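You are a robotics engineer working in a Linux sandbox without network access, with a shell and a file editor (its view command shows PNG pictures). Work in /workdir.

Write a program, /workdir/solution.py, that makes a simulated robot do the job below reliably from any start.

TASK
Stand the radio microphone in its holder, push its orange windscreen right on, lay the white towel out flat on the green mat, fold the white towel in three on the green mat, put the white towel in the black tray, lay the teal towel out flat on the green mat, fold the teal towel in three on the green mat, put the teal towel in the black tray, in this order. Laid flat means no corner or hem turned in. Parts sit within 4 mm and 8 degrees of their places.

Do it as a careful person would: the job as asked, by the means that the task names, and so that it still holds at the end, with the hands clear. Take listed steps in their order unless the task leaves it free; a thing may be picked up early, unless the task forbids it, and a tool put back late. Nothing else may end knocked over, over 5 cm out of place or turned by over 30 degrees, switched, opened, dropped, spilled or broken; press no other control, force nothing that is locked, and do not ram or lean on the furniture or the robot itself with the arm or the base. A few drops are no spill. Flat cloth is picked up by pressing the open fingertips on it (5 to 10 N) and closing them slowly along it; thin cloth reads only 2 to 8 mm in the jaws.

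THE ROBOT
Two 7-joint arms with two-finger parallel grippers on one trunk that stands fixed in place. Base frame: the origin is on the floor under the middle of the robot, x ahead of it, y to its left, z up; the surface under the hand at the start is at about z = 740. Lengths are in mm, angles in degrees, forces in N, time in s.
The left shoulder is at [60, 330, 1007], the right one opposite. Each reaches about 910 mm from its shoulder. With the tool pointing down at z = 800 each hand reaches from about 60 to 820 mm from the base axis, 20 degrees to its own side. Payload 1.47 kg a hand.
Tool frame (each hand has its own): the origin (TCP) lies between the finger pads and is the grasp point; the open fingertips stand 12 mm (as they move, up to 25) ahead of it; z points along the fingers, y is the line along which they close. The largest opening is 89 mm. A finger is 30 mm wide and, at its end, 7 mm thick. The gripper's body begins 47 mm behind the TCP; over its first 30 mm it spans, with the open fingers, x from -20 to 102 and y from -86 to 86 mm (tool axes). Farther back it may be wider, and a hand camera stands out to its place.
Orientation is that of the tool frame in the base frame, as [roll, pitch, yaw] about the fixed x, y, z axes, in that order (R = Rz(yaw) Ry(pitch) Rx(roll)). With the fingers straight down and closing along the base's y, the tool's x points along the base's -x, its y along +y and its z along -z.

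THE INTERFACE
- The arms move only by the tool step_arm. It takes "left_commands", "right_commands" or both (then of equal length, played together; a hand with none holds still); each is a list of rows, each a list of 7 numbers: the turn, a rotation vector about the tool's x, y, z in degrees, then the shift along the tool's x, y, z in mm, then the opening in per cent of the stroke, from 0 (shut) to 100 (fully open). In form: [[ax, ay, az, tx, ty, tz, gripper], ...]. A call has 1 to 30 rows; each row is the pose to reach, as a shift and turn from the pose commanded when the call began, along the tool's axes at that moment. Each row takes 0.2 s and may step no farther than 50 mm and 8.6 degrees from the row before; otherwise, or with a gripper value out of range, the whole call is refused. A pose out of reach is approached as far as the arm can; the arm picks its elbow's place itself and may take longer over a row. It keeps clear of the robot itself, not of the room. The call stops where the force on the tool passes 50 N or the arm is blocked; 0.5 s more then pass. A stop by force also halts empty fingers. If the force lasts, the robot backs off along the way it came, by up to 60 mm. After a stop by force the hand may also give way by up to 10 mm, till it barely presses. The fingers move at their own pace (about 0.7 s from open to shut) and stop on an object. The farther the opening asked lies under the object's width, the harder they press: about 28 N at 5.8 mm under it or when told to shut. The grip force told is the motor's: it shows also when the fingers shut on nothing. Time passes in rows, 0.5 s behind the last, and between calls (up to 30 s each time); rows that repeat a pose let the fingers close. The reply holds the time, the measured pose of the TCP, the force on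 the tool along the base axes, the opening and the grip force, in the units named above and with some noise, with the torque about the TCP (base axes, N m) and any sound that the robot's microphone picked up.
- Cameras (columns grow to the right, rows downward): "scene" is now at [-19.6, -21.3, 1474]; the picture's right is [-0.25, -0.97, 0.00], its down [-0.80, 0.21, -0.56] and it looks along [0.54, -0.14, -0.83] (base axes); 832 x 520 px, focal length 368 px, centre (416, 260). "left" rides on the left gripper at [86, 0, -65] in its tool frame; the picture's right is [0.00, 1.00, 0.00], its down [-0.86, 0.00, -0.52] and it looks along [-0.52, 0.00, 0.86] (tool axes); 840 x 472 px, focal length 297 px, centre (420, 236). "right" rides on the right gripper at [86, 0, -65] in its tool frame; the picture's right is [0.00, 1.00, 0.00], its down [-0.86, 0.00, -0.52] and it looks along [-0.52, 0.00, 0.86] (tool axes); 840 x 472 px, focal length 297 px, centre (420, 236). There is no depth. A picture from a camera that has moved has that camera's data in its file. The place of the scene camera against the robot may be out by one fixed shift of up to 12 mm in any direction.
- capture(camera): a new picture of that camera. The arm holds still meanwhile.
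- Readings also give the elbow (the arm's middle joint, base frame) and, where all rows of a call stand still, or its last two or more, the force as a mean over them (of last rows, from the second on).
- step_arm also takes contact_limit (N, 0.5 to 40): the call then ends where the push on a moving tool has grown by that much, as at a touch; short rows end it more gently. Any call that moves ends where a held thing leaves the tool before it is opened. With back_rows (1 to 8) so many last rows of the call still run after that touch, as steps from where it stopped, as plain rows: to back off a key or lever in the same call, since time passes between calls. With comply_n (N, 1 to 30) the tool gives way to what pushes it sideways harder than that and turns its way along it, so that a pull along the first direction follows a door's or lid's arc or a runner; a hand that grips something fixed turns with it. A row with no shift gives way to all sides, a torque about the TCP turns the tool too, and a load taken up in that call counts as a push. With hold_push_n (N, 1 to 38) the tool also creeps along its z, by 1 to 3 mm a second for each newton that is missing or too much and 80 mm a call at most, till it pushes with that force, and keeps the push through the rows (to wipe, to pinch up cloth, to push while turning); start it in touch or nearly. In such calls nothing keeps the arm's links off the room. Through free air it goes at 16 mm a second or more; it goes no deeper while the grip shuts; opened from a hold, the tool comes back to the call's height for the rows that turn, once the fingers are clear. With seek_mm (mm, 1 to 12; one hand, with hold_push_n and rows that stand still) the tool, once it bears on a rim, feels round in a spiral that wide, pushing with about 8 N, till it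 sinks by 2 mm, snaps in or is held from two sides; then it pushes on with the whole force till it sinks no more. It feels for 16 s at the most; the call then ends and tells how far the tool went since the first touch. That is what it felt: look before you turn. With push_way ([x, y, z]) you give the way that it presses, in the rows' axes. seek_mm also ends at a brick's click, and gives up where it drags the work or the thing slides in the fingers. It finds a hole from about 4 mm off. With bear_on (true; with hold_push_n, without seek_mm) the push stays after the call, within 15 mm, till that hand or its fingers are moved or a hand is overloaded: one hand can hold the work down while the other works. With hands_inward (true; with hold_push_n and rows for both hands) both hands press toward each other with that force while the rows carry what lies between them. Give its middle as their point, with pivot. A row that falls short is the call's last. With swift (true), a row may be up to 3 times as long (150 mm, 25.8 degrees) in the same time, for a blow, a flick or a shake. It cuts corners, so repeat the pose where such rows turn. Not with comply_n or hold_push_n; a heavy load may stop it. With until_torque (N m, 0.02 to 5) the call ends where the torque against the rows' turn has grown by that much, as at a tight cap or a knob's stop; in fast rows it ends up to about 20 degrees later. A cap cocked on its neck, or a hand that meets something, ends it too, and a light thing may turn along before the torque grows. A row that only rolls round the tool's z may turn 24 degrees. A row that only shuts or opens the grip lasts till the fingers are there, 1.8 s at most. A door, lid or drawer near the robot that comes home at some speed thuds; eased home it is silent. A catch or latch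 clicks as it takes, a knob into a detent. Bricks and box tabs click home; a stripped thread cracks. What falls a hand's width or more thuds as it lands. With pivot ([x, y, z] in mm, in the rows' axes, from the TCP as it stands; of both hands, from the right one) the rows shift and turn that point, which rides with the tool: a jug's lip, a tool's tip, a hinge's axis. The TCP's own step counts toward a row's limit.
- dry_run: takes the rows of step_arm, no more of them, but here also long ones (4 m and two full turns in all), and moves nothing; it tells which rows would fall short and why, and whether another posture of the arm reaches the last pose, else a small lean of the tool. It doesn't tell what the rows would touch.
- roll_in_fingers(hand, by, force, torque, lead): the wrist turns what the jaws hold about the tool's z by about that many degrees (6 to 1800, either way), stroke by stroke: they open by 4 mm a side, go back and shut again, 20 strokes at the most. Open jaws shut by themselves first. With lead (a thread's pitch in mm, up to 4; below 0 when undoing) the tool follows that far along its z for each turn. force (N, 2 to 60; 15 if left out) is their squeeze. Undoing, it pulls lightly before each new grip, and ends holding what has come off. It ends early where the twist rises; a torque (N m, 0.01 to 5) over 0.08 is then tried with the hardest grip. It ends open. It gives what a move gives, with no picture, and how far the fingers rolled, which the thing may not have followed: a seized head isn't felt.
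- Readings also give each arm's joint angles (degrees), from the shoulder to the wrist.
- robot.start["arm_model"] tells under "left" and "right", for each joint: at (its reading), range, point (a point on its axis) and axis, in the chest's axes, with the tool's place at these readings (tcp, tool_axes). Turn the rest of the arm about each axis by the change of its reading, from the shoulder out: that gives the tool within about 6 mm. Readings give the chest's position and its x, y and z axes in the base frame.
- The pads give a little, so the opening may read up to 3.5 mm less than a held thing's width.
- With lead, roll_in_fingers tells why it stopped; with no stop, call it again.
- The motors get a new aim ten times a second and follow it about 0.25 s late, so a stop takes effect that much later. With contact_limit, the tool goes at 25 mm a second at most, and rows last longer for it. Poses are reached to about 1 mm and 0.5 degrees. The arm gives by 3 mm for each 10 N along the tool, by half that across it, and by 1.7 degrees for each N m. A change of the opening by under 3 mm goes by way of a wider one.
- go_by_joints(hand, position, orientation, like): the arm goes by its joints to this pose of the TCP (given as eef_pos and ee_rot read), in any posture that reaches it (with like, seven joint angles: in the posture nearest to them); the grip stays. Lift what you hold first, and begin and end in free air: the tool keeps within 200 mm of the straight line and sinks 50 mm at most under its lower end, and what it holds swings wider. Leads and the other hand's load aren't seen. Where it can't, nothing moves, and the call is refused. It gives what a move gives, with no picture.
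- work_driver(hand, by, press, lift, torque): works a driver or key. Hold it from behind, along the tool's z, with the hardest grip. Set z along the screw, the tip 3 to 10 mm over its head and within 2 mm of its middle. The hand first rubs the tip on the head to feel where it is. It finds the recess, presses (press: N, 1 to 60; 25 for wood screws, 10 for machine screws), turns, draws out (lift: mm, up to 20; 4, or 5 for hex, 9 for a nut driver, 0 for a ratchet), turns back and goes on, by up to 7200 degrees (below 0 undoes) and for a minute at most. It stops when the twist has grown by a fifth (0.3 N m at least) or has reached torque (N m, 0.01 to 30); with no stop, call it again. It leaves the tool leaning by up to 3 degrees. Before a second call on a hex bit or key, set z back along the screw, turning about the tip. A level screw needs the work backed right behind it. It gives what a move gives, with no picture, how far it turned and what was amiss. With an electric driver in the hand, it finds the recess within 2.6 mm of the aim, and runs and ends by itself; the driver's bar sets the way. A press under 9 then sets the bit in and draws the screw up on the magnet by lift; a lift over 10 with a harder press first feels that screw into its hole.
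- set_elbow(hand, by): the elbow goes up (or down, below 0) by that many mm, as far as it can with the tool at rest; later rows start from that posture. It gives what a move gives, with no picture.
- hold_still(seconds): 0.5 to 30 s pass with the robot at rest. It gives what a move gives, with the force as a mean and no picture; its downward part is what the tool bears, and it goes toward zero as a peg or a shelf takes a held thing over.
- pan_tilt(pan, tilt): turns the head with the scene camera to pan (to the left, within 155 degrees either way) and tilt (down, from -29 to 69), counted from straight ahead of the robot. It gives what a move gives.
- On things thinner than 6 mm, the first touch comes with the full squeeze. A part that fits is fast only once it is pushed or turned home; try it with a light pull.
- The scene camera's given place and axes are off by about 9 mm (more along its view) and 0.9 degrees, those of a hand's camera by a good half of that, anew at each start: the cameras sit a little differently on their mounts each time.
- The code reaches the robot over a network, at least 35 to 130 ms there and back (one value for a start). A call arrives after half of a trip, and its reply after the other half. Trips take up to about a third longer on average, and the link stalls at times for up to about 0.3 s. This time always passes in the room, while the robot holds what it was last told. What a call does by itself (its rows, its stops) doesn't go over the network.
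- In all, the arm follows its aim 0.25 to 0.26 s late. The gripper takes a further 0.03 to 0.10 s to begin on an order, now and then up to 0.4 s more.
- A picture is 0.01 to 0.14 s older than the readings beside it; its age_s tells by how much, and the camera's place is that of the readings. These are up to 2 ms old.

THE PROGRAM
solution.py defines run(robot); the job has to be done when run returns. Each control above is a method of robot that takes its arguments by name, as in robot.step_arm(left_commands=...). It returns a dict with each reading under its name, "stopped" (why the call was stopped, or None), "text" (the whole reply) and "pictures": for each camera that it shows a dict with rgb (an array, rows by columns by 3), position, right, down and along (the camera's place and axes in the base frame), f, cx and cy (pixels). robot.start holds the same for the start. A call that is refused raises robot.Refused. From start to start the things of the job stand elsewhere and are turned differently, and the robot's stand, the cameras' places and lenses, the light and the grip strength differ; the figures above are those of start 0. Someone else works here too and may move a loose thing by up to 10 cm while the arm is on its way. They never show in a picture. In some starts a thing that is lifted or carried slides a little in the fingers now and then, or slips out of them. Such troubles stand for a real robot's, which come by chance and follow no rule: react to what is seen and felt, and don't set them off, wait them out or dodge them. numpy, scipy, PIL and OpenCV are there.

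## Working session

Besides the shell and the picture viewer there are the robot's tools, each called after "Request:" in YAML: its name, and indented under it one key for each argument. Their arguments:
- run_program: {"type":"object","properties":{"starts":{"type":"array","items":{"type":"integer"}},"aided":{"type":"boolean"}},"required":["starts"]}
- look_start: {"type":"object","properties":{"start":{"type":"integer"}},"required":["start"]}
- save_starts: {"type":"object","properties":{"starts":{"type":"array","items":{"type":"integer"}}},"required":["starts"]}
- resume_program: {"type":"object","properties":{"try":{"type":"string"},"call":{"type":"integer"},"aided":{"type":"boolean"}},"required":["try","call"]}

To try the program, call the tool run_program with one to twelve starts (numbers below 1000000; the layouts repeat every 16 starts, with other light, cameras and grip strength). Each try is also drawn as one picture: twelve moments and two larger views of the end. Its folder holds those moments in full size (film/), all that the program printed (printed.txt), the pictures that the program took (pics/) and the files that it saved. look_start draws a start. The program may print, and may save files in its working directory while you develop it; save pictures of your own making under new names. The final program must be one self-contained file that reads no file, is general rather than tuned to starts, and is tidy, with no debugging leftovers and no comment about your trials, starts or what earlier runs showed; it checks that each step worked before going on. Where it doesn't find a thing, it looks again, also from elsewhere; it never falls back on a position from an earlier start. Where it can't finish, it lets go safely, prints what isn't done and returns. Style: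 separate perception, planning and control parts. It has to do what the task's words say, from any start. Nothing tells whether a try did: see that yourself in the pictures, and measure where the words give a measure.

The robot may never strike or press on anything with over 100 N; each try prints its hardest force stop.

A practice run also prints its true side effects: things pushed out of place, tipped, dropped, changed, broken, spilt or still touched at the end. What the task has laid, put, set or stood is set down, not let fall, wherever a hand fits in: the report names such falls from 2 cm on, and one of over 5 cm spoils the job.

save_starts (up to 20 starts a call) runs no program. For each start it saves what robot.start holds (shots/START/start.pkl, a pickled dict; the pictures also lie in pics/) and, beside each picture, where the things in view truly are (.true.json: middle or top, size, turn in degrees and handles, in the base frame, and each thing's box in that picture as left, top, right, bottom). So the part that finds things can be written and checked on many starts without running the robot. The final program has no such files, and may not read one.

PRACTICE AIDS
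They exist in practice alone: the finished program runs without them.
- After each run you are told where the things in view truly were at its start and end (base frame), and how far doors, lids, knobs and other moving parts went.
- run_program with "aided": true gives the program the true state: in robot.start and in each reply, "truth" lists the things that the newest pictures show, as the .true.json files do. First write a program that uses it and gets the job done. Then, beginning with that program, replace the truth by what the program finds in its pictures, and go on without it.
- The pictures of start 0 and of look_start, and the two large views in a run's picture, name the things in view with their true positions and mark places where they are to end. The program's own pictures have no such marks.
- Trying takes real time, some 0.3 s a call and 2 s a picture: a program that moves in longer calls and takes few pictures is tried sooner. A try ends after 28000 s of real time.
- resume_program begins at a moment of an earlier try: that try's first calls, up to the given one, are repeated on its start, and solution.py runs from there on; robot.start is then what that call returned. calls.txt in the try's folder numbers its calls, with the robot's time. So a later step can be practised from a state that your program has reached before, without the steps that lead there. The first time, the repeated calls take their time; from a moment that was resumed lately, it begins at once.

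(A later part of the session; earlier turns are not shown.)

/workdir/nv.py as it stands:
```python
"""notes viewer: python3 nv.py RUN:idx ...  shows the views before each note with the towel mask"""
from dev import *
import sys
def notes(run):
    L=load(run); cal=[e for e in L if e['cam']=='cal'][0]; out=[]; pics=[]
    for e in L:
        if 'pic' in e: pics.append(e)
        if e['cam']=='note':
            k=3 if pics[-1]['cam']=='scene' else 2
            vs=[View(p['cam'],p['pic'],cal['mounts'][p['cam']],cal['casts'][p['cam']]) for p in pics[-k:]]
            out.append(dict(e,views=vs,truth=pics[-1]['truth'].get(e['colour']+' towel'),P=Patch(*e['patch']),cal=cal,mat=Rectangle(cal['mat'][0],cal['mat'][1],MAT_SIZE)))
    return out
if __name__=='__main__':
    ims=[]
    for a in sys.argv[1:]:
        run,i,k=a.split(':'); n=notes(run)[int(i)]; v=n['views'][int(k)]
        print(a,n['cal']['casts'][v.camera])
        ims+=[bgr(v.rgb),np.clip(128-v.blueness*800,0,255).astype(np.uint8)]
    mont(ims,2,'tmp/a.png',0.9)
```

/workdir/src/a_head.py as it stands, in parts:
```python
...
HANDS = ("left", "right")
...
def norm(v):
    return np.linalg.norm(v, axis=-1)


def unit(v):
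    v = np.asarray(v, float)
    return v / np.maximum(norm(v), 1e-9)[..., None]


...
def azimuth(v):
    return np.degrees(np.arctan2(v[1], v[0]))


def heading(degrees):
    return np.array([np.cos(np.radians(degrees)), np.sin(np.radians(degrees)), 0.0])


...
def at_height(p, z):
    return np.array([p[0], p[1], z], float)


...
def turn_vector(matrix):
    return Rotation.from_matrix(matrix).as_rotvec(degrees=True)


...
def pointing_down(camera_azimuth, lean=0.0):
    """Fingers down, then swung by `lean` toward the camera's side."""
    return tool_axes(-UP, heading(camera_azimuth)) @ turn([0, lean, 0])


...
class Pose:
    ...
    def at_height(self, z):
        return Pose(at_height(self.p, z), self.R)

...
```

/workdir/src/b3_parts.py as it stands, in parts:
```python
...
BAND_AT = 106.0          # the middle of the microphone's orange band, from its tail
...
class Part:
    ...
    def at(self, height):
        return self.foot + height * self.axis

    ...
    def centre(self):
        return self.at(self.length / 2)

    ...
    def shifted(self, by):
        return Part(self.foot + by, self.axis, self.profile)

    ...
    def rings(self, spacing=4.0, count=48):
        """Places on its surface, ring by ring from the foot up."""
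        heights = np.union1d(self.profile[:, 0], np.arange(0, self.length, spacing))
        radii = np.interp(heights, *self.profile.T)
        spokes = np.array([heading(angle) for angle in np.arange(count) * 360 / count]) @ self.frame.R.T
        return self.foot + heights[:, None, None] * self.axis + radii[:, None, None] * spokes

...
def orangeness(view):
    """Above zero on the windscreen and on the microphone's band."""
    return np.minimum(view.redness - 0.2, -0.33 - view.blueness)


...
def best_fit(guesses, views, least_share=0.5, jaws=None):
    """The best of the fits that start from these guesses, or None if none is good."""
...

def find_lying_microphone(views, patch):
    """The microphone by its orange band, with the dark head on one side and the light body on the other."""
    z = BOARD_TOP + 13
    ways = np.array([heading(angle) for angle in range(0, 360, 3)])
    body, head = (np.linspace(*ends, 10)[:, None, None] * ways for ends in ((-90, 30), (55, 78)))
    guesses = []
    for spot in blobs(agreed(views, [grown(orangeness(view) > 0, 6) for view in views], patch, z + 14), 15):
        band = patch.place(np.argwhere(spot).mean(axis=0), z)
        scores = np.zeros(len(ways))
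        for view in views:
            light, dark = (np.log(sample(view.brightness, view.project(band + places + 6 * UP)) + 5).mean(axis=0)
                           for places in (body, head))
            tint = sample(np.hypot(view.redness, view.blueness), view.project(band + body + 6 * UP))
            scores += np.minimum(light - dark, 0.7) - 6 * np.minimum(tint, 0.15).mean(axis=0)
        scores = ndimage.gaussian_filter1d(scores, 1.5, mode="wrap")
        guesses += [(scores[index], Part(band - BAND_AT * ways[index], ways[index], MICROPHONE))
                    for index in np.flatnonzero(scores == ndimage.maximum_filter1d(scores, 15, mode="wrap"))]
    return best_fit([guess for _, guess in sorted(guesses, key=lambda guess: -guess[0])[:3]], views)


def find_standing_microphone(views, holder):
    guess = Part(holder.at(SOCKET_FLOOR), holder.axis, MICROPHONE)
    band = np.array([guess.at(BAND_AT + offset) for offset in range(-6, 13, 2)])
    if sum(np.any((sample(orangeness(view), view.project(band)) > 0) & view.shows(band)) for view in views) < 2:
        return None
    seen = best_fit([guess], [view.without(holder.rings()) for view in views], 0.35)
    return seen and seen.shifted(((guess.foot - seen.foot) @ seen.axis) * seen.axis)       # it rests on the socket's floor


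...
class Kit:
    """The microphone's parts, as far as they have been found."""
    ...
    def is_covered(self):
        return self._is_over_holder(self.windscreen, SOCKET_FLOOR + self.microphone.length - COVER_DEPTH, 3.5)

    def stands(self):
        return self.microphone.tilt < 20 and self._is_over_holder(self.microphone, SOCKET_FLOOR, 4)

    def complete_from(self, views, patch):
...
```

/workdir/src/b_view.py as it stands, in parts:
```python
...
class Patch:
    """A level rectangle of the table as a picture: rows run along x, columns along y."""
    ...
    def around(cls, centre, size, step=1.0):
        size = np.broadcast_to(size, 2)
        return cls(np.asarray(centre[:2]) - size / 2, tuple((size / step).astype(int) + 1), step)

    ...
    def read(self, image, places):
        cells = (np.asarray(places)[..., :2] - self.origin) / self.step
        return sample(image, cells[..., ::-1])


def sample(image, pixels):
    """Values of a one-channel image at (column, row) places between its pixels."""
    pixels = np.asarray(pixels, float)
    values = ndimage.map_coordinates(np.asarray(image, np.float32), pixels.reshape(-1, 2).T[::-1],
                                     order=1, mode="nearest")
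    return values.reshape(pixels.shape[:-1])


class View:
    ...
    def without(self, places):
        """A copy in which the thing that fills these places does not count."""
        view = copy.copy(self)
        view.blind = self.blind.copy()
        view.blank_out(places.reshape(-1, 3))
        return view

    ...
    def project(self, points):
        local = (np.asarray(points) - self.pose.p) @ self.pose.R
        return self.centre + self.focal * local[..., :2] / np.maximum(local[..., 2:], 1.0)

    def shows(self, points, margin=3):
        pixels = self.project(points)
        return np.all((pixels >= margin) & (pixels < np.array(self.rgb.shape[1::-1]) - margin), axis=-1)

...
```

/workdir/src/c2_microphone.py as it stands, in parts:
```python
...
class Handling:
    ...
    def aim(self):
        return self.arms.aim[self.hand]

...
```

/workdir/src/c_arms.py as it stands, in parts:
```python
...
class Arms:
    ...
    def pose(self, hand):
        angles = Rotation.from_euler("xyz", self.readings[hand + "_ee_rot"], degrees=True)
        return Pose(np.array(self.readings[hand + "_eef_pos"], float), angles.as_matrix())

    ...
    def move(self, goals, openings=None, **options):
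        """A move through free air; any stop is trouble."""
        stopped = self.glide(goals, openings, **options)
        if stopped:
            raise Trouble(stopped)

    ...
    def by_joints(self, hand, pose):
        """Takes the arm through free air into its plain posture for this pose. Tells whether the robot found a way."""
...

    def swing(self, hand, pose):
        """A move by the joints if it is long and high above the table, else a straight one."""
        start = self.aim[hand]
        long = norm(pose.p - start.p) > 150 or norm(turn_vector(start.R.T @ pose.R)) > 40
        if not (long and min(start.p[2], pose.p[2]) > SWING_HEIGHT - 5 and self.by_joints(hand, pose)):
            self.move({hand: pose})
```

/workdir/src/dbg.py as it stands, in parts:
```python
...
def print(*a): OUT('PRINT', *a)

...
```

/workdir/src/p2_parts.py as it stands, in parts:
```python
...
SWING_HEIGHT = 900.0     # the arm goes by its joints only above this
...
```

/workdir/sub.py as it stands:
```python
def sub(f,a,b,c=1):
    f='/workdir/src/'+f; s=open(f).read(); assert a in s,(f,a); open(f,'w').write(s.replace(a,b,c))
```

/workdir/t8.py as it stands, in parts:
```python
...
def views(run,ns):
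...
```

View /workdir/tmp/a.png

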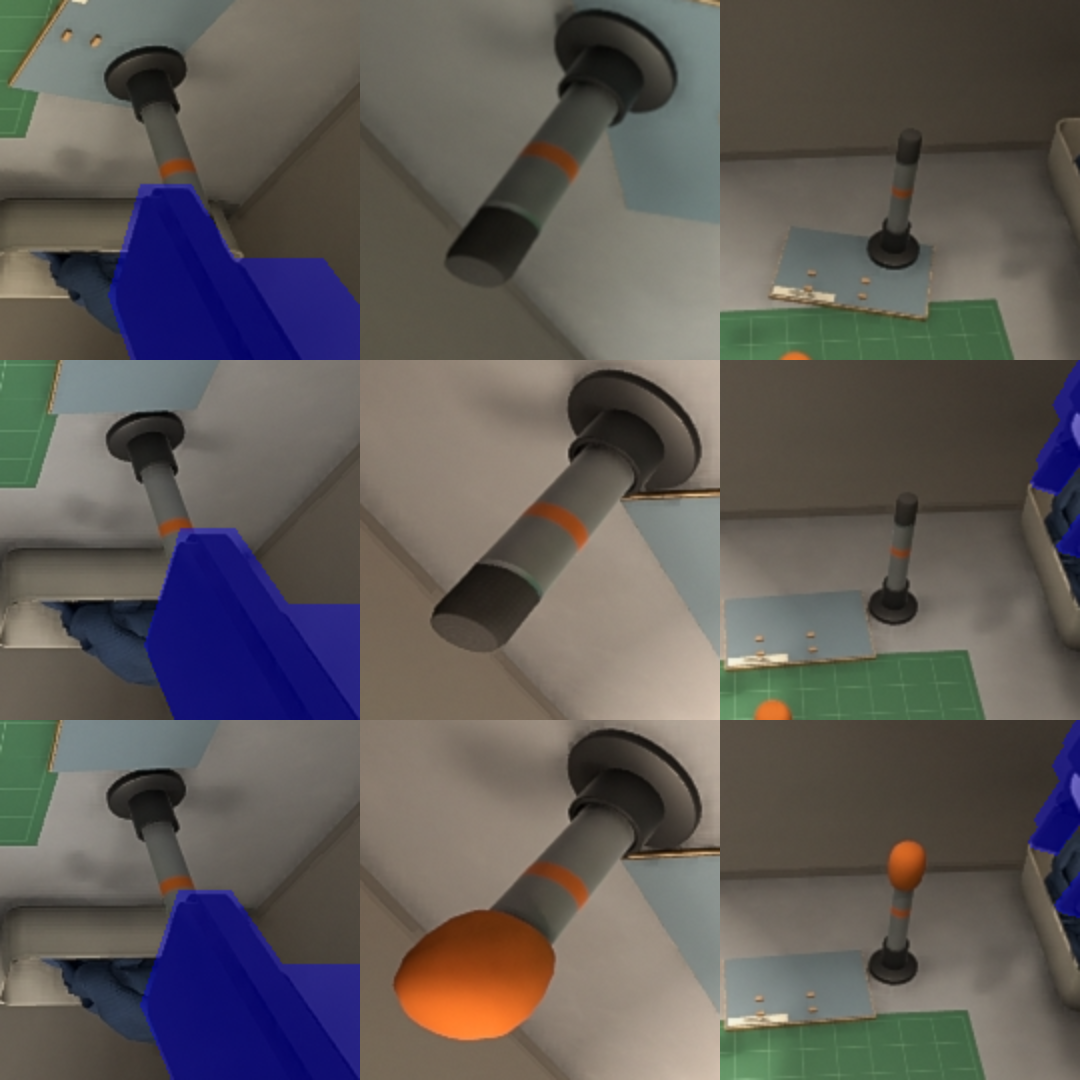

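```bash
cd /workdir && python3 - <<'E'
from sub import sub
f='b3_parts.py'
sub(f,'''    band = np.array([guess.at(BAND_AT + offset) for offset in range(-6, 13, 2)])
    if sum(np.any((sample(orangeness(view), view.project(band)) > 0) & view.shows(band)) for view in views) < 2:
        return None
    seen = best_fit([guess], [view.without(holder.rings()) for view in views], 0.35)
    return seen and seen.shifted(((guess.foot - seen.foot) @ seen.axis) * seen.axis)       # it rests on the socket's floor
''','''    if not shows_band(guess, views):
        return None
    seen = best_fit([guess], [view.without(holder.rings()) for view in views], 0.35)
    return seen and (guess if norm(np.cross(seen.top - guess.top, guess.axis)) < 2.5 else
                     seen.shifted(((guess.foot - seen.foot) @ seen.axis) * seen.axis))
''')
sub(f,'''def find_lying_microphone(''','''def shows_band(microphone, views):
    """Whether most views have the orange band, between two grey stretches, where it belongs."""
    votes = []
    for view in views:
        facing = unit(np.cross(np.cross(microphone.axis, view.pose.p - microphone.centre), microphone.axis))
        places = microphone.at(BAND_AT + np.arange(-30, 31, 2)[:, None]) + 15 * facing
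        pixels = view.project(places)
        if view.shows(places).all() and not sample(view.blind, pixels).any():
            warmth = sample(view.redness - view.blueness, pixels)
            grey = np.r_[warmth[:5], warmth[-7:-3]]
            votes.append(warmth[13:18].max() > grey.max() + 0.25 and np.abs(grey).max() < 0.35)
    return 2 * sum(votes) > len(votes)


def find_lying_microphone(''')
sub(f,'''    return best_fit([guess for _, guess in sorted(guesses, key=lambda guess: -guess[0])[:3]], views)
''','''    fits = (best_fit([guess], views) for _, guess in sorted(guesses, key=lambda guess: -guess[0])[:4])
    return next((fit for fit in fits if fit and shows_band(fit, views)), None)
''')
s=open('src/c_arms.py').read(); a=s.index('    def swing(')
s=s[:a]+'''    def swing(self, hand, pose):
        """A move by the joints if it is long and high above the table, else a straight one."""
        start, shoulder = self.aim[hand], self.chain[hand].shoulder
        long = norm(pose.p - start.p) > 150 or norm(turn_vector(start.R.T @ pose.R)) > 40
        if long and min(start.p[2], pose.p[2]) > SWING_HEIGHT - 5:
            if self.by_joints(hand, pose):
                return
            outward = azimuth(pose.p - shoulder)
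            self.move({hand: Pose(at_height(shoulder + 490 * heading(outward), 950), pointing_down(outward))})
            if self.by_joints(hand, pose):
                return
        self.move({hand: pose})


'''
open('src/c_arms.py','w').write(s)
E
cat > t9.py <<'E'
from t8 import *
import time,re
for run in sys.argv[1:]:
    V,mat=views(run,None); P=Patch.around([570, mat.centre[1]], np.array([800, 1300]), step=2)
    for i in range(len(V)-2):
        vs=V[i:i+3]
        if [v.camera for v in vs]!=['left','right','scene'] or any(abs(vs[0].read[h+'_eef_pos'][2]-1105)>6 for h in HANDS) or i<6: continue
        t=time.time(); k=Kit(); k.complete_from(vs,P); T=vs[-1].truth
        print(run,vs[-1].n,*['%s'%np.round(p.centre-T[n]['centre']).astype(int) if p else 'NONE' for p,n in zip(k.parts,('microphone holder','radio microphone','foam windscreen'))],k.missing or (int(k.stands()),int(k.is_covered())),'%.1fs'%(time.time()-t))
        if i>60: break
E
python3 t9.py 011_start{18,19,21,25,28,29,30} | awk '{print substr($0,10)}' | paste - - | cut -c1-200
```

```text
18 17 [ 0 -1  0] [ 0  0 -1] [-1 -1  0] (0, 0) 0.9s	18 39 [ 0 -1  0] [ 0  0 -1] [-1 -1  1] (0, 0) 0.9s
18 59 [0 0 0] [-1  0  0] [-1 -1  1] (0, 0) 1.0s	18 88 [-1 -1  0] [ 0 -1  0] [-1 -1  2] (1, 0) 0.9s
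18 116 [-1 -1  0] [-1 -1  0] [0 0 1] (1, 1) 0.6s	19 17 [0 0 1] [0 0 0] [-1  0  1] (0, 0) 0.8s
19 39 [0 1 2] [-1  1  1] [-1  0  2] (0, 0) 0.8s	19 68 [0 1 1] [-1  0  1] [-1  0  1] (1, 0) 0.8s
19 105 [0 1 2] [0 0 2] [0 0 1] (1, 1) 0.6s	21 16 [ 1 -2  0] [ 1 -1  0] [ 1 -1  0] (0, 0) 0.8s
21 38 [ 1 -2  0] [ 0 -1  0] [1 0 0] (0, 0) 0.8s	21 72 [ 1 -2  0] [ 1 -1  0] [1 0 1] (1, 0) 0.8s
21 91 [ 1 -2  0] [ 1 -1  0] [1 0 0] (1, 0) 0.9s	25 17 [0 2 0] [-1  2  0] [-2  2  1] (0, 0) 0.9s
25 39 [-1  1  0] [-1  2  0] [-1  2  1] (0, 0) 0.8s	25 61 [-1  2  0] [-1  2  1] [0 0 2] (0, 0) 0.8s
25 90 [-1  2  1] [0 1 1] [0 0 2] (1, 0) 0.8s	25 118 [-1  1  0] [0 1 0] [0 2 1] (1, 1) 0.5s
28 17 [ 0  1 -1] [ 0  1 -1] [0 0 0] (0, 0) 0.9s	28 39 [0 1 0] [-1  1  0] [-1  0  0] (0, 0) 0.8s
28 61 [0 0 0] [-1  1 -1] [-1  0  0] (0, 0) 0.8s	28 90 [-1  0  0] [0 0 0] [-1  0  0] (1, 0) 0.8s
28 105 [0 0 0] [1 0 0] [-1  0  0] (1, 0) 0.8s	28 147 [0 0 0] [1 0 0] [0 0 2] (1, 1) 0.5s
29 17 [-2 -1 -1] [-1  0  0] [-1 -1  1] (0, 0) 0.8s	29 39 [-1 -1  0] [-1  0  0] [ 0 -1  1] (0, 0) 0.9s
29 61 [-1 -1 -1] [ 0  0 -1] [-1 -1  1] (0, 0) 0.9s	29 94 [-2 -1  0] [-2 -1  0] [-1 -1  1] (1, 0) 1.0s
29 122 [-1 -1 -1] [-1 -1 -1] [-2 -1  0] (1, 1) 0.6s	30 16 [ 1 -2 -1] [ 0  0 -1] [0 0 0] (0, 0) 0.8s
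30 38 [ 0 -1 -1] [ 0 -1 -1] [0 0 0] (0, 0) 0.9s	30 60 [ 0 -1 -1] [ 0 -1 -1] [ 0 -1  1] (0, 0) 0.9s
30 89 [ 0 -1 -1] [ 0 -1 -1] [ 0 -1  1] (1, 0) 0.9s	30 117 [ 0 -2  0] [ 0 -2  0] [ 1 -1  1] (1, 1) 0.6s
```

```bash
cd /workdir && cat sm.py ov.py; grep -hE '>>|VARIANT' runs/008_start10/trace.txt runs/008_start14/trace.txt | sed 's/, /,/g' | cut -c1-200; ls runs/007* -d; grep -hE '>> .*(fold|stow|end)|VARIANT' runs/007*/trace.txt | sed 's/, /,/g' | cut -c1-200 | head -50
```

```text
import sys,glob,re
for d in sorted(glob.glob('runs/'+sys.argv[1]+'*'),key=lambda d:int(d.split('start')[1])):
    L=open(d+'/trace.txt').read().splitlines(); o=[]
    for l in L:
        if l.startswith('>>'):
            w=l.split(); o.append('%s%s(%s)'%(w[2],'' if float(w[3])>2 or float(w[3])==0 else w[3][1:],w[-2])+(' '+re.search(r'box (\[.*?\] dev \d+)',l)[1] if w[2] in('fold','stow') else ''))
        elif not l.startswith('#'): o.append('{'+l.replace('PRINT ','').replace('Laying out the ','').replace('; trying again.','').replace('; the commanded pose is now the measured one','')[:int(sys.argv[2]) if len(sys.argv)>2 else 200]+'}')
    t=[m[1] for l in L if (m:=re.search(r' t=(\d+/\d+)',l))]
    print(d[5:],t[-1] if t else '',' '.join(o))
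"""outline viewer: python3 ov.py RUN[:i,j,k] ..."""
from nv import *
ims=[]
for a in sys.argv[1:]:
    run,*sel=a.split(':'); N=notes(run)
    for i in (eval('['+sel[0]+']') if sel else range(len(N))):
        n=N[i]; o=Outline.find(n['views'],n['colour'],n['mat'],n['P'])
        P=Patch.around(o.centre if o else n['mat'].centre,np.array([380,460]))
        ims.append(draw_outline(o,n['views'][1],n['truth']['own_corners'] if n['truth'] else None,[Pinch(*p) for p in n['pinches']],P,'%s:%d %s %.2f'%(run[9:],i,n['kind'],n['promise'])))
mont(ims,5 if len(ims)>12 else 4,'tmp/a.png',0.7 if len(ims)>12 else 0.85)
VARIANT 1 38.0 0
>> white hang 0.17 cov 0.31 box [142.2 152. ] dev 55 [[443,-500,746],[344,-468,742],[383,-442,750],[278,-623,746]] 0.27 801.0
>> white corners 0.58 cov 0.33 box [104.1 127.4] dev 83 [[395,-240,744],[509,-57,744],[483,37,743],[367,-191,752]] 0.36 785.0
>> white corners 1.07 cov 0.63 box [294.5 193.1] dev 7 [[285,-145,743],[576,-159,744],[579,-78,750],[284,-29,749]] 0.66 761.0
>> white hang 0.13 cov 0.25 box [198.7  94.6] dev 43 [[305,-44,752],[356,-118,743],[496,-63,743],[342,-80,743]] 0.3 796.0
>> white hem 0.98 cov 0.48 box [153.7 251.8] dev 59 [[319,135,751],[350,-11,750],[518,-182,764],[329,-157,743]] 0.51 786.0
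>> white fold 167.00 cov 0.98 box [296.8 296.7] dev 4 [[275,74,749],[567,78,752],[572,-217,747],[278,-214,743]] 1.0 752.0
>> white fold 191.93 cov 0.68 box [205.9 298.5] dev 7 [[455,71,749],[554,80,752],[563,-216,747],[440,-215,755]] 0.69 760.0
>> white stow 0.00 cov 0.34 box [103.6 293.2] dev 9 [[460,72,749],[379,76,772],[391,-216,762],[461,-211,755]] 0.36 772.0
>> white end 0.00 cov 0.34 box [103.6 293.2] dev 9 [[425,497,754],[343,508,769],[346,233,764],[406,221,757]] 0.35 773.0
VARIANT 2 30.0 0
>> teal hang 0.20 cov 0.43 box [163.5 236.6] dev 37 [[454,-850,743],[372,-794,742],[200,-714,743],[354,-947,759]] 0.47 794.0
>> teal hem 0.90 cov 0.45 box [119.6 331.1] dev 36 [[379,-303,746],[470,-73,743],[410,108,744],[347,-29,743]] 0.48 767.0
>> teal hem 0.94 cov 0.54 box [232.2 215.9] dev 64 [[293,-206,750],[521,-35,745],[376,163,743],[410,-25,743]] 0.6 765.0
>> teal hem 0.94 cov 0.88 box [277.9 278.9] dev 34 [[574,-221,743],[570,62,743],[283,39,743],[341,-252,750]] 0.92 779.0
>> teal corners 1.02 cov 0.47 box [261.9 151.4] dev 40 [[538,10,744],[262,-84,743],[264,-206,747],[433,-114,743]] 0.51 779.0
>> teal hang 0.19 cov 0.33 box [185.7 117. ] dev 60 [[326,-147,769],[297,-128,743],[444,-109,758],[486,-21,751]] 0.36 784.0
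>> teal corners 1.00 cov 0.80 box [264.3 267.6] dev 61 [[396,-95,743],[369,-313,749],[594,-126,743],[413,102,743]] 0.83 767.0
>> teal fold 171.00 cov 0.98 box [296.8 297.9] dev 7 [[281,-216,743],[569,-215,751],[574,76,743],[282,79,745]] 1.0 751.0
>> teal fold 186.14 cov 0.65 box [196.1 295.6] dev 8 [[455,-216,752],[560,-214,750],[559,80,743],[451,80,754]] 0.68 761.0
>> teal stow 0.00 cov 0.30 box [ 93.4 289.3] dev 5 [[462,-215,756],[379,-214,763],[394,79,778],[465,77,752]] 0.34 778.0
>> teal end 0.00 cov 0.30 box [ 93.4 289.3] dev 5 [[310,218,753],[232,215,772],[227,499,769],[304,494,753]] 0.33 779.0
VARIANT 0 30.0 0
>> white hang 0.18 cov 0.28 box [128.2 167.9] dev 51 [[522,-518,759],[412,-475,742],[467,-426,770],[401,-642,745]] 0.27 799.0
>> white corners 0.94 cov 0.44 box [133.9 172.1] dev 113 [[447,-229,743],[337,-21,743],[501,68,744],[383,-194,750]] 0.47 780.0
>> white hem 0.85 cov 0.44 box [139.6 321.2] dev 59 [[571,-295,743],[406,-82,743],[546,128,748],[544,-160,755]] 0.46 766.0
>> white corners 1.08 cov 0.78 box [274.2 252.3] dev 28 [[568,-220,746],[271,-203,743],[262,52,745],[506,65,743]] 0.8 770.0
>> white hem 0.86 cov 0.49 box [254.3 172.5] dev 34 [[249,-19,744],[264,-10,750],[482,-39,743],[501,-133,743]] 0.51 795.0
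>> white fold 171.00 cov 0.98 box [297.2 295.4] dev 8 [[288,82,748],[572,78,743],[570,-219,746],[275,-205,744]] 1.0 751.0
>> white fold 187.19 cov 0.66 box [197.2 297.3] dev 5 [[448,84,749],[568,72,743],[554,-225,746],[448,-209,758]] 0.68 763.0
>> white stow 0.00 cov 0.33 box [ 98.3 296.4] dev 4 [[465,85,748],[390,78,773],[391,-216,760],[449,-207,763]] 0.36 773.0
>> white end 0.00 cov 0.33 box [ 98.3 296.4] dev 4 [[537,546,751],[460,540,775],[467,252,762],[535,258,759]] 0.35 775.0
VARIANT 1 38.0 0
>> teal hang 0.19 cov 0.38 box [154.3 209.7] dev 39 [[509,-817,743],[428,-770,742],[291,-714,743],[427,-918,743]] 0.41 795.0
>> teal hang 0.12 cov 0.41 box [135.9 279. ] dev 26 [[415,15,743],[361,-203,777],[451,-230,746],[393,-52,743]] 0.44 777.0
>> teal hem 0.89 cov 0.40 box [120.1 253.8] dev 72 [[344,-260,748],[341,-191,755],[347,97,751],[403,-120,759]] 0.44 769.0
>> teal hem 0.98 cov 0.53 box [175.2 271. ] dev 51 [[290,-276,750],[291,-209,747],[285,84,747],[502,-90,744]] 0.55 769.0
>> teal hem 0.80 cov 0.36 box [200. 155.] dev 37 [[437,-157,743],[423,-61,743],[311,56,746],[251,-62,748]] 0.41 799.0
>> teal hang 0.16 cov 0.32 box [136.  197.5] dev 69 [[371,-87,765],[552,-171,745],[308,-53,744],[246,-31,770]] 0.38 786.0
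>> teal hang 0.12 cov 0.33 box [126.5 255.6] dev 41 [[431,-101,748],[326,-158,746],[427,-154,743],[384,84,753]] 0.37 787.0
>> teal hang 0.15 cov 0.36 box [132.9 261.5] dev 56 [[420,-112,750],[296,-252,760],[421,-150,743],[376,84,745]] 0.41 780.0
runs/007_start6
VARIANT 1 30.0 0
>> white fold 184.00 cov 0.99 box [297.  298.4] dev 4 [[267,-204,745],[279,94,743],[574,81,743],[561,-212,746]] 1.0 747.0
>> white fold 189.25 cov 0.65 box [195.2 298.9] dev 2 [[455,-208,752],[465,90,753],[562,83,743],[544,-216,746]] 0.67 755.0
>> white stow 0.00 cov 0.31 box [ 92.2 296.6] dev 5 [[451,-202,765],[455,89,761],[385,93,767],[381,-203,757]] 0.32 772.0
>> white end 0.00 cov 0.31 box [ 92.2 296.6] dev 5 [[420,232,767],[416,526,766],[362,526,754],[362,232,775]] 0.24 786.0
```

```bash
cd /workdir && cat nv.py; python3 ov.py 008_start10:1,2,3,4,5,6,7,12,13,14 008_start14:3,4,5,6,7,10,11,12,13,14
```

```text
"""notes viewer: python3 nv.py RUN:idx ...  shows the views before each note with the towel mask"""
from dev import *
import sys
def notes(run):
    L=load(run); cal=[e for e in L if e['cam']=='cal'][0]; out=[]; pics=[]
    for e in L:
        if 'pic' in e: pics.append(e)
        if e['cam']=='note':
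            k=3 if pics[-1]['cam']=='scene' else 2
            vs=[View(p['cam'],p['pic'],cal['mounts'][p['cam']],cal['casts'][p['cam']]) for p in pics[-k:]]
            out.append(dict(e,views=vs,truth=pics[-1]['truth'].get(e['colour']+' towel'),P=Patch(*e['patch']),cal=cal,mat=Rectangle(cal['mat'][0],cal['mat'][1],MAT_SIZE)))
    return out
if __name__=='__main__':
    ims=[]
    for a in sys.argv[1:]:
        run,i,k=a.split(':'); n=notes(run)[int(i)]; v=n['views'][int(k)]
        print(a,n['cal']['casts'][v.camera])
        ims+=[bgr(v.rgb),np.clip(128-v.blueness*800,0,255).astype(np.uint8)]
    mont(ims,2,'tmp/a.png',0.9)
```

View /workdir/tmp/a.png

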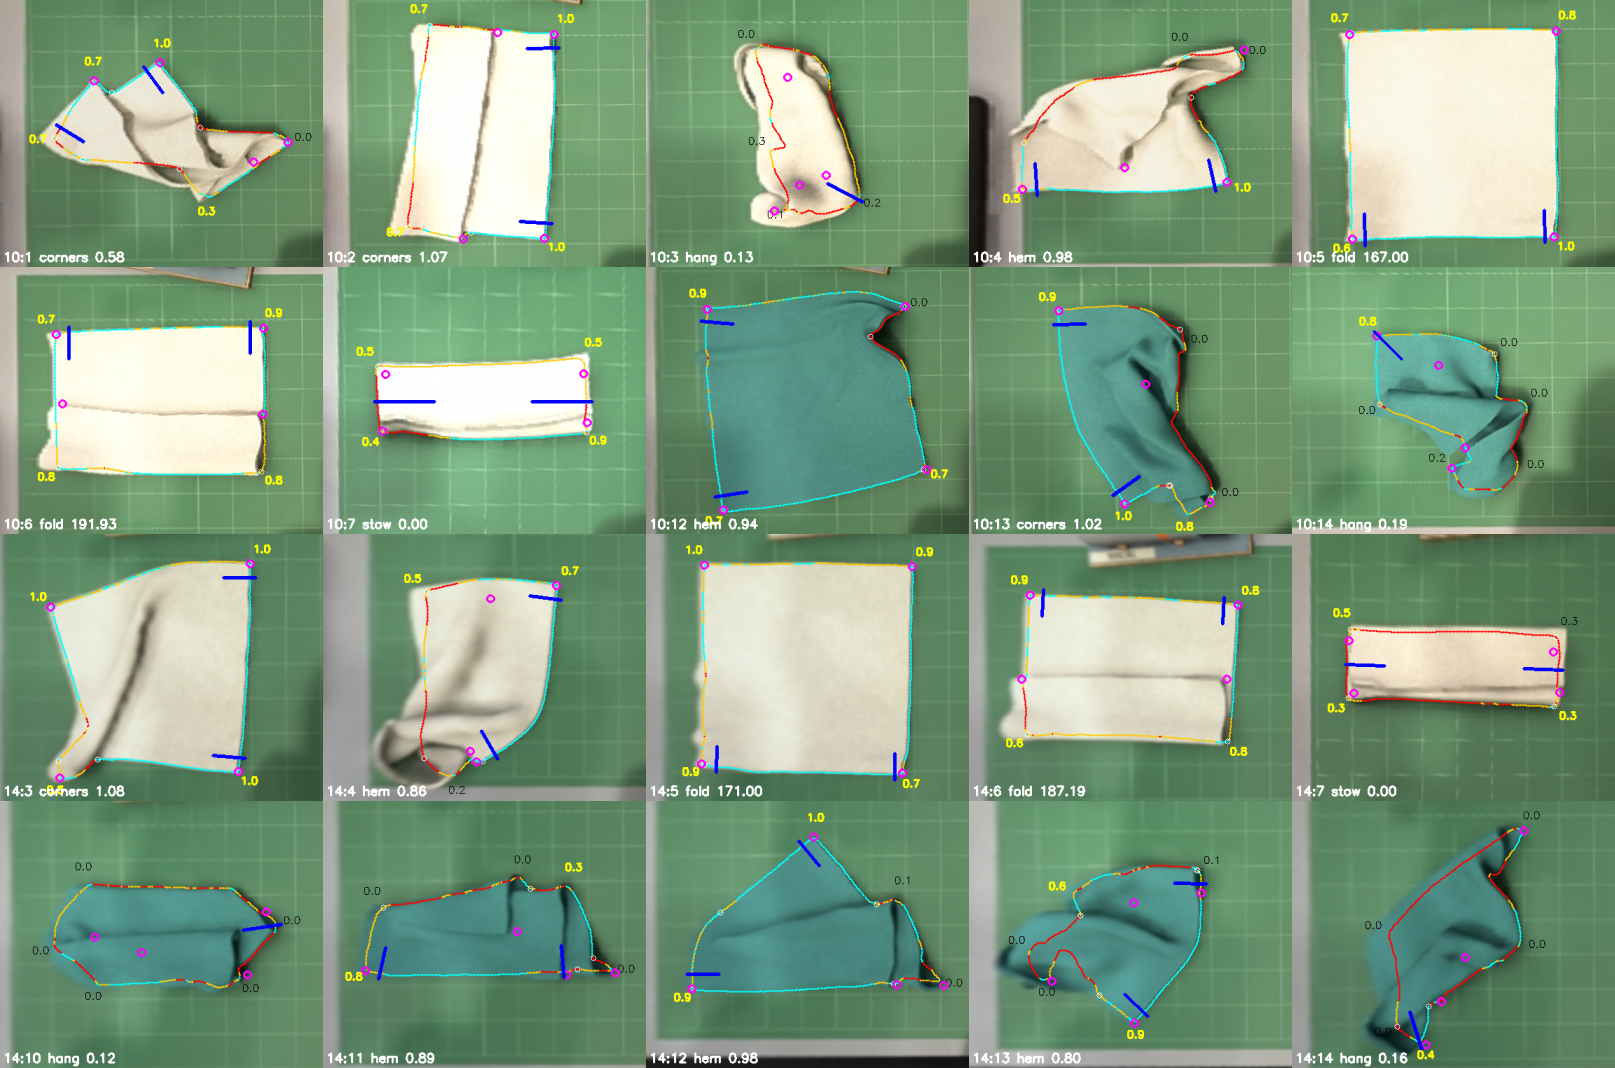

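```bash
cd /workdir && ls && wc -l src/*.py && cat build.sh && cat src/c3_towel.py
```

```text
__pycache__
build.sh
dev.py
fake.py
lg.py
mont.py
mv.py
nv.py
ov.py
pics
runs
shots
sm.py
solution.py
src
start0
sub.py
t1.py
t2.py
t3.py
t4.py
t5.py
t6.py
t7.py
t8.py
t9.py
tmp
tr.sh
   161 src/a_head.py
   117 src/b1_mat.py
   186 src/b2_towel.py
   328 src/b3_parts.py
   120 src/b_view.py
    60 src/base0.py
    94 src/c1_station.py
   218 src/c2_microphone.py
   272 src/c3_towel.py
   161 src/c_arms.py
    65 src/dbg.py
    22 src/e1.py
    32 src/e2.py
    52 src/e3.py
    14 src/e4.py
     9 src/e4b.py
    32 src/e5.py
     3 src/e6.py
    10 src/e7.py
    29 src/kin0.py
    91 src/p1_towel.py
   236 src/p2_parts.py
    84 src/p_kin.py
  2396 total
#!/bin/bash
# usage: build.sh main.py [dbg.py]  -> solution.py
cd /workdir/src; cat a_head.py b_view.py b[0-9]_*.py p_kin.py p[0-9]_*.py c_arms.py c[0-9]_*.py "$@" > ../solution.py; python3 -m py_compile ../solution.py
# ----------------------------------------------------------------------------
# Control: one towel
# ----------------------------------------------------------------------------

class Towel:
    """Lays one towel out, folds it and stows it; every step ends with a look at the result."""

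    LOW = TABLE_Z + TIP + 7          # the fingertips are just above a layer or two of cloth
    CURTAIN = TABLE_Z + TIP + 305    # the towel hangs free from two corners
    DANGLE = TABLE_Z + TIP + 440     # it hangs free from one

    def __init__(self, station, colour):
        self.station, self.arms, self.mat, self.colour = station, station.arms, station.mat, colour
        self.middle = self.mat.centre + np.clip(-self.mat.centre[1], -50, 50) * LEFT
        self.outline = None

    # -- seeing ---------------------------------------------------------------

    def survey(self):
        """Finds the towel's outline, on the mat or elsewhere on the table."""
        views = self.station.watch_mat()
        self.outline = Outline.find(views, self.colour, self.mat, Patch.around(self.mat.centre, self.mat.size + [60, 160]))
        if self.outline is None or self.mat.margin(self.outline.places).min() < -70:
            centre = self._search(views[-1])
            hand = "left" if centre[1] > 100 else "right"
            eye = at_height([max(centre[0], 380), centre[1]], 1170)
            views = [self.station.look_from(hand, eye + shift, centre)
                     for shift in (np.array([80, -190 * SIDE[hand], 0]), np.zeros(3))]
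            patch = Patch.around([398, centre[1]], np.array([440, 400]))
            self.outline = Outline.find(views, self.colour, self.mat, patch)
        if self.outline is None:
            raise Trouble(f"the {self.colour} towel is not in sight")
        return self.outline

    def _search(self, scene):
        table = Patch.around([398, self.mat.centre[1] - 85], np.array([432, 1450]), step=2)
        found = Outline.find([scene], self.colour, self.mat, table)
        for hand in reversed(HANDS):
            if found is None:
                target = self.mat.centre + 480 * SIDE[hand] * LEFT - 30 * AHEAD
                found = Outline.find([self.station.look_from(hand, target + 500 * UP, target)], self.colour, self.mat, table)
        if found is None:
            raise Trouble(f"the {self.colour} towel is not in sight")
        return found.centre

    def is_flat(self):
        return (self.outline.is_rectangle(TOWEL_SIDE - 10, TOWEL_SIDE + 15, slack=10)
                and self.mat.margin(self.outline.places).min() > 0)

    # -- handling -------------------------------------------------------------

    def _approach(self, hand, pinch, flipped):
        pose = pinch.pose(self.LOW, flipped)
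        return [pose.at_height(870), pose.shifted(0.4 * pinch.dip * UP)]

    def _plan_pair(self, pinches, onward):
        """The ways of the left and the right hand to their pinches; `onward` tells where they go next."""
        ways, line = {}, pinches["left"].edge - pinches["right"].edge
        for hand, pinch in pinches.items():
            wanted = unit(SIDE[hand] * line) + 0.3 * AHEAD
            for flipped in sorted((False, True), key=lambda flip: -pinch.pose(0, flip).R[:, 0] @ wanted):
                way = self._approach(hand, pinch, flipped)
                try:
                    ways[hand] = self.station.reachable(hand, way + onward(hand, way[-1]))[:2]
                    break
                except Trouble:
                    continue
            else:
                raise OutOfReach(f"the {hand} hand cannot reach the {self.colour} towel")
        if self.arms.would_meet(ways, {hand: pinch.width for hand, pinch in pinches.items()}):
            raise OutOfReach("the arms would be in each other's way")
        return ways

    def _pinch(self, pinches, ways):
        """Presses the open fingertips on the cloth and closes them slowly along it."""
        arms = self.arms
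        widths = {hand: pinch.width for hand, pinch in pinches.items()}
        arms.move({hand: way[0] for hand, way in ways.items()}, widths)
        arms.move({hand: way[1] for hand, way in ways.items()}, speed=140)
        for _ in range(4):
            arms.grip(widths, rows=2, hold_push_n=7)
            if all(arms.force(hand)[2] > 3 for hand in pinches):
                break
        arms.grip(dict.fromkeys(pinches, 0.0), rows=5, hold_push_n=7)
        arms.move({hand: arms.aim[hand].shifted(15 * UP) for hand in pinches})
        self._check_hold(pinches)

    def _check_hold(self, hands):
        for hand in hands:
            if self.arms.gap(hand) < 1.0:
                raise Trouble(f"the {hand} hand does not hold the {self.colour} towel")

    def _let_go(self, hands, width=44.0):
        self.arms.grip({hand: width for hand in hands}, rows=2)
        self.arms.move({hand: self.arms.aim[hand].backed(70) for hand in hands})

    def put_down(self):
        """Brings whatever is still held down to the mat, and opens the hands."""
        arms = self.arms
        shut = [hand for hand in HANDS if arms.opening[hand] < 1]
        holding = [hand for hand in shut if arms.gap(hand) >= 1.0 and arms.aim[hand].p[2] > self.LOW + 25]
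        if len(holding) == 1:
            self.station.withdraw([hand for hand in HANDS if hand not in holding])
        if holding:
            shift = level(self.middle - np.mean([arms.aim[hand].p for hand in holding], axis=0))
            ways = {hand: self.station.reachable(hand, [arms.aim[hand].shifted(shift),
                                                        arms.aim[hand].shifted(shift - 90 * AHEAD).at_height(800)])
                    for hand in holding}
            arms.move(ways)
        shut = [hand for hand in shut if arms.opening[hand] < 1]
        if shut:
            self._let_go(shut)

    def _stretch(self):
        """Parts the hands until the cloth between them is taut, then eases it."""
        arms = self.arms
        room = (400 - norm(arms.aim["left"].p - arms.aim["right"].p)) / 2
        taut = arms.glide({hand: arms.aim[hand].shifted(room * SIDE[hand] * LEFT) for hand in HANDS},
                          speed=15, contact_limit=2.5)
        self._check_hold(HANDS)
        if taut:
            arms.move({hand: arms.aim[hand].shifted(-3 * SIDE[hand] * LEFT) for hand in HANDS})

    def _hang_and_lay(self, pinch):
        """Hangs the towel from one place and draws it out over the mat."""
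        hand = "left" if pinch.edge[1] > self.mat.centre[1] + 230 else "right"
        start = self.mat.centre + (240 if hand == "left" else -400) * LEFT - 15 * AHEAD
        end = self.mat.centre - 190 * SIDE[hand] * LEFT - 15 * AHEAD
        outward = unit(level(pinch.edge - self.arms.chain[hand].shoulder)) + AHEAD
        flipped = pinch.pose(0, True).R[:, 0] @ outward > 0
        way = self._approach(hand, pinch, flipped)
        trailing = pointing_down(0)
        way = self.station.reachable(hand, way + [
            Pose(at_height(self.outline.centre, 1120), way[0].R), Pose(at_height(start, self.DANGLE), trailing),
            Pose(at_height(end + 0.07 * (start - end), self.LOW + 20), trailing),
            Pose(at_height(end, self.LOW + 3), trailing)])
        self.station.make_room_for(hand)
        self._pinch({hand: pinch}, {hand: way})
        self.arms.move({hand: way[2:4]})
        self._check_hold([hand])
        self.arms.move({hand: way[4:]}, speed=170)
        self._let_go([hand])

    def _spread_and_lay(self, pinches):
        """Lifts the towel by two places, pulls it taut between them and draws it out over the mat."""
        line = pinches["left"].edge - pinches["right"].edge
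        straighten = turn(wrap(90 - azimuth(line)) * UP)
        heads = -1.0 if (straighten @ sum(pinch.inward for pinch in pinches.values()))[0] > 0 else 1.0

        def onward(hand, pose):
            camera = azimuth(straighten @ pose.R[:, 0])
            if abs(wrap(camera - 90, 180)) < 50:
                camera -= wrap(camera - 90, 180)
            place = self.middle + SIDE[hand] * np.clip(norm(line) / 2 - 14, 70, 150) * LEFT
            return [pose.at_height(880)] + [
                Pose(at_height(place + heads * run * AHEAD, z), pointing_down(camera))
                for run, z in ((-195, self.CURTAIN), (85, self.LOW + 18), (125, self.LOW))]

        ways = self._plan_pair(pinches, onward)
        self._pinch(pinches, ways)
        ways = {hand: self.station.reachable(hand, onward(hand, ways[hand][1])) for hand in HANDS}
        self.arms.move({hand: way[:2] for hand, way in ways.items()})
        self._stretch()
        parted = {hand: (self.arms.aim[hand].p - way[1].p) * LEFT for hand, way in ways.items()}
        self.arms.move({hand: self.station.reachable(hand, [pose.shifted(parted[hand]) for pose in way[2:]])
                        for hand, way in ways.items()}, speed=150)
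        self._let_go(HANDS)

    # -- the steps ------------------------------------------------------------

    def _open_further(self, failed, stuck):
        """Carries out the most promising lift that the arms can make and that has not just failed."""
        options = list(one_hand_options(self.outline))
        if self.mat.margin(self.outline.centre) > 40:
            options += [option for option in two_hand_options(self.outline) if option[0] > (0.85 if stuck else 0.2)]
        for promise, kind, pinches in sorted(options, key=lambda option: -option[0]):
            places = np.array([pinch.pose(0, False).p for pinch in pinches])
            repeats = sum(len(old) == len(places) and norm(old.mean(axis=0) - places.mean(axis=0)) < 20 for old in failed)
            if places[:, 0].min() < 200 or repeats >= 2:
                continue
            NOTE(self, kind, promise, pinches)
            for order in itertools.permutations(sorted(pinches, key=lambda pinch: -pinch.edge[1])):
                if order[0].edge[1] < order[-1].edge[1] - 60:
                    continue
                try:
                    if kind == "hang":
                        self._hang_and_lay(order[0])
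                    else:
                        self._spread_and_lay(dict(zip(HANDS, order)))
                    failed.clear()
                    return kind
                except OutOfReach as trouble:
                    print("skip", trouble)
                    self.put_down()
                except Trouble as trouble:
                    print(f"Laying out the {self.colour} towel: {trouble}; trying again.")
                    failed.append(places)
                    self.put_down()
                    return None
        raise Trouble(f"no hand can take the {self.colour} towel")

    def lay_flat(self):
        futile, failed = 0, []
        self.survey()
        for _ in range(8):
            if self.is_flat():
                return
            before = self.outline.coverage
            kind = self._open_further(failed, stuck=futile >= 2)
            gain = self.survey().coverage - before
            if kind:
                futile = 0 if kind == "hang" or gain > 0.05 or self.outline.coverage > 0.8 else futile + 1
        raise Trouble(f"the {self.colour} towel would not lie flat")

    def _fold_side(self, box, end, travel):
        """Carries the near (end -1) or the far (end 1) hem `travel` inward, over the rest."""
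        inward, span = -end * box.axes[0], box.size[1] / 2 - CORNER_INSET
        pinches = side_pinches(self.outline, box, 0, end, (span, -span), bite=FOLD_BITE, width=FOLD_BITE + 4)
        NOTE(self, "fold", travel, pinches)
        axis = np.cross(UP, inward)

        def onward(hand, pose):
            hem = pose.p - (pinches[0].bite - pinches[0].width / 2) * inward
            radius = travel / 2 - pinches[0].bite
            way = []
            for angle, lean in ((45, 0), (90, 0.3), (135, 0.7), (180, 1.0)):
                run = travel / 2 - radius * np.cos(np.radians(angle))
                tip = at_height(hem + run * inward, TABLE_Z + 8 + 10 * lean + 0.85 * radius * np.sin(np.radians(angle)))
                way.append(tip_pose(tip, turn(FOLD_LEAN * lean * axis) @ pose.R))
            return way

        chosen = dict(zip(HANDS, pinches))
        ways = self._plan_pair(chosen, onward)
        self._pinch(chosen, ways)
        self.arms.move({hand: self.station.reachable(hand, onward(hand, ways[hand][1])) for hand in HANDS},
                       speed=100)
        self._check_hold(HANDS)
        self.station.look("right")
        self._let_go(HANDS, 30.0)
        self.station.look("right")

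    def fold(self):
        box = self.outline.fitted_box()
        self._fold_side(box, -1, 186 - FOLD_BITE / 2)
        box = self.survey().fitted_box()
        self._fold_side(box, 1, box.size[0] + 5 - FOLD_BITE / 2)
        self.survey()

    def stow(self, slot):
        box = self.outline.fitted_box()
        tray = find_tray(self.station.look("scene"))
        goal = tray.to_base([slot, 0])
        shape = [dict(bite=48., width=54., dip=8.), dict(bite=78., width=70.), dict(bite=60., width=66.), dict(bite=36., width=44., dip=14.)][CARRY]
        pinches = [side_pinches(self.outline, box, 1, end, [0], **shape)[0] for end in (1, -1)]
        NOTE(self, "stow", 0, pinches)

        def onward(hand, pose):
            there = pose.turned((tray.yaw - box.yaw) * UP, box.centre).shifted(goal - box.centre)
            return [pose.at_height(850), there.at_height(850), there.at_height(self.LOW + 6)]

        chosen = dict(zip(HANDS, pinches))
        ways = self._plan_pair(chosen, onward)
        self._pinch(chosen, ways)
        ways = {hand: self.station.reachable(hand, onward(hand, self.arms.aim[hand])) for hand in HANDS}
        self.arms.move({hand: way[:1] for hand, way in ways.items()}, speed=120)
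        self.station.look("scene"); self.station.look("right")
        self.arms.move({hand: way[1:] for hand, way in ways.items()}, speed=120)
        self._let_go(HANDS, 50.0)
        self.station.withdraw()
        self.station.look_from("left", goal + [60, -200, 230], goal, -LEFT)
```

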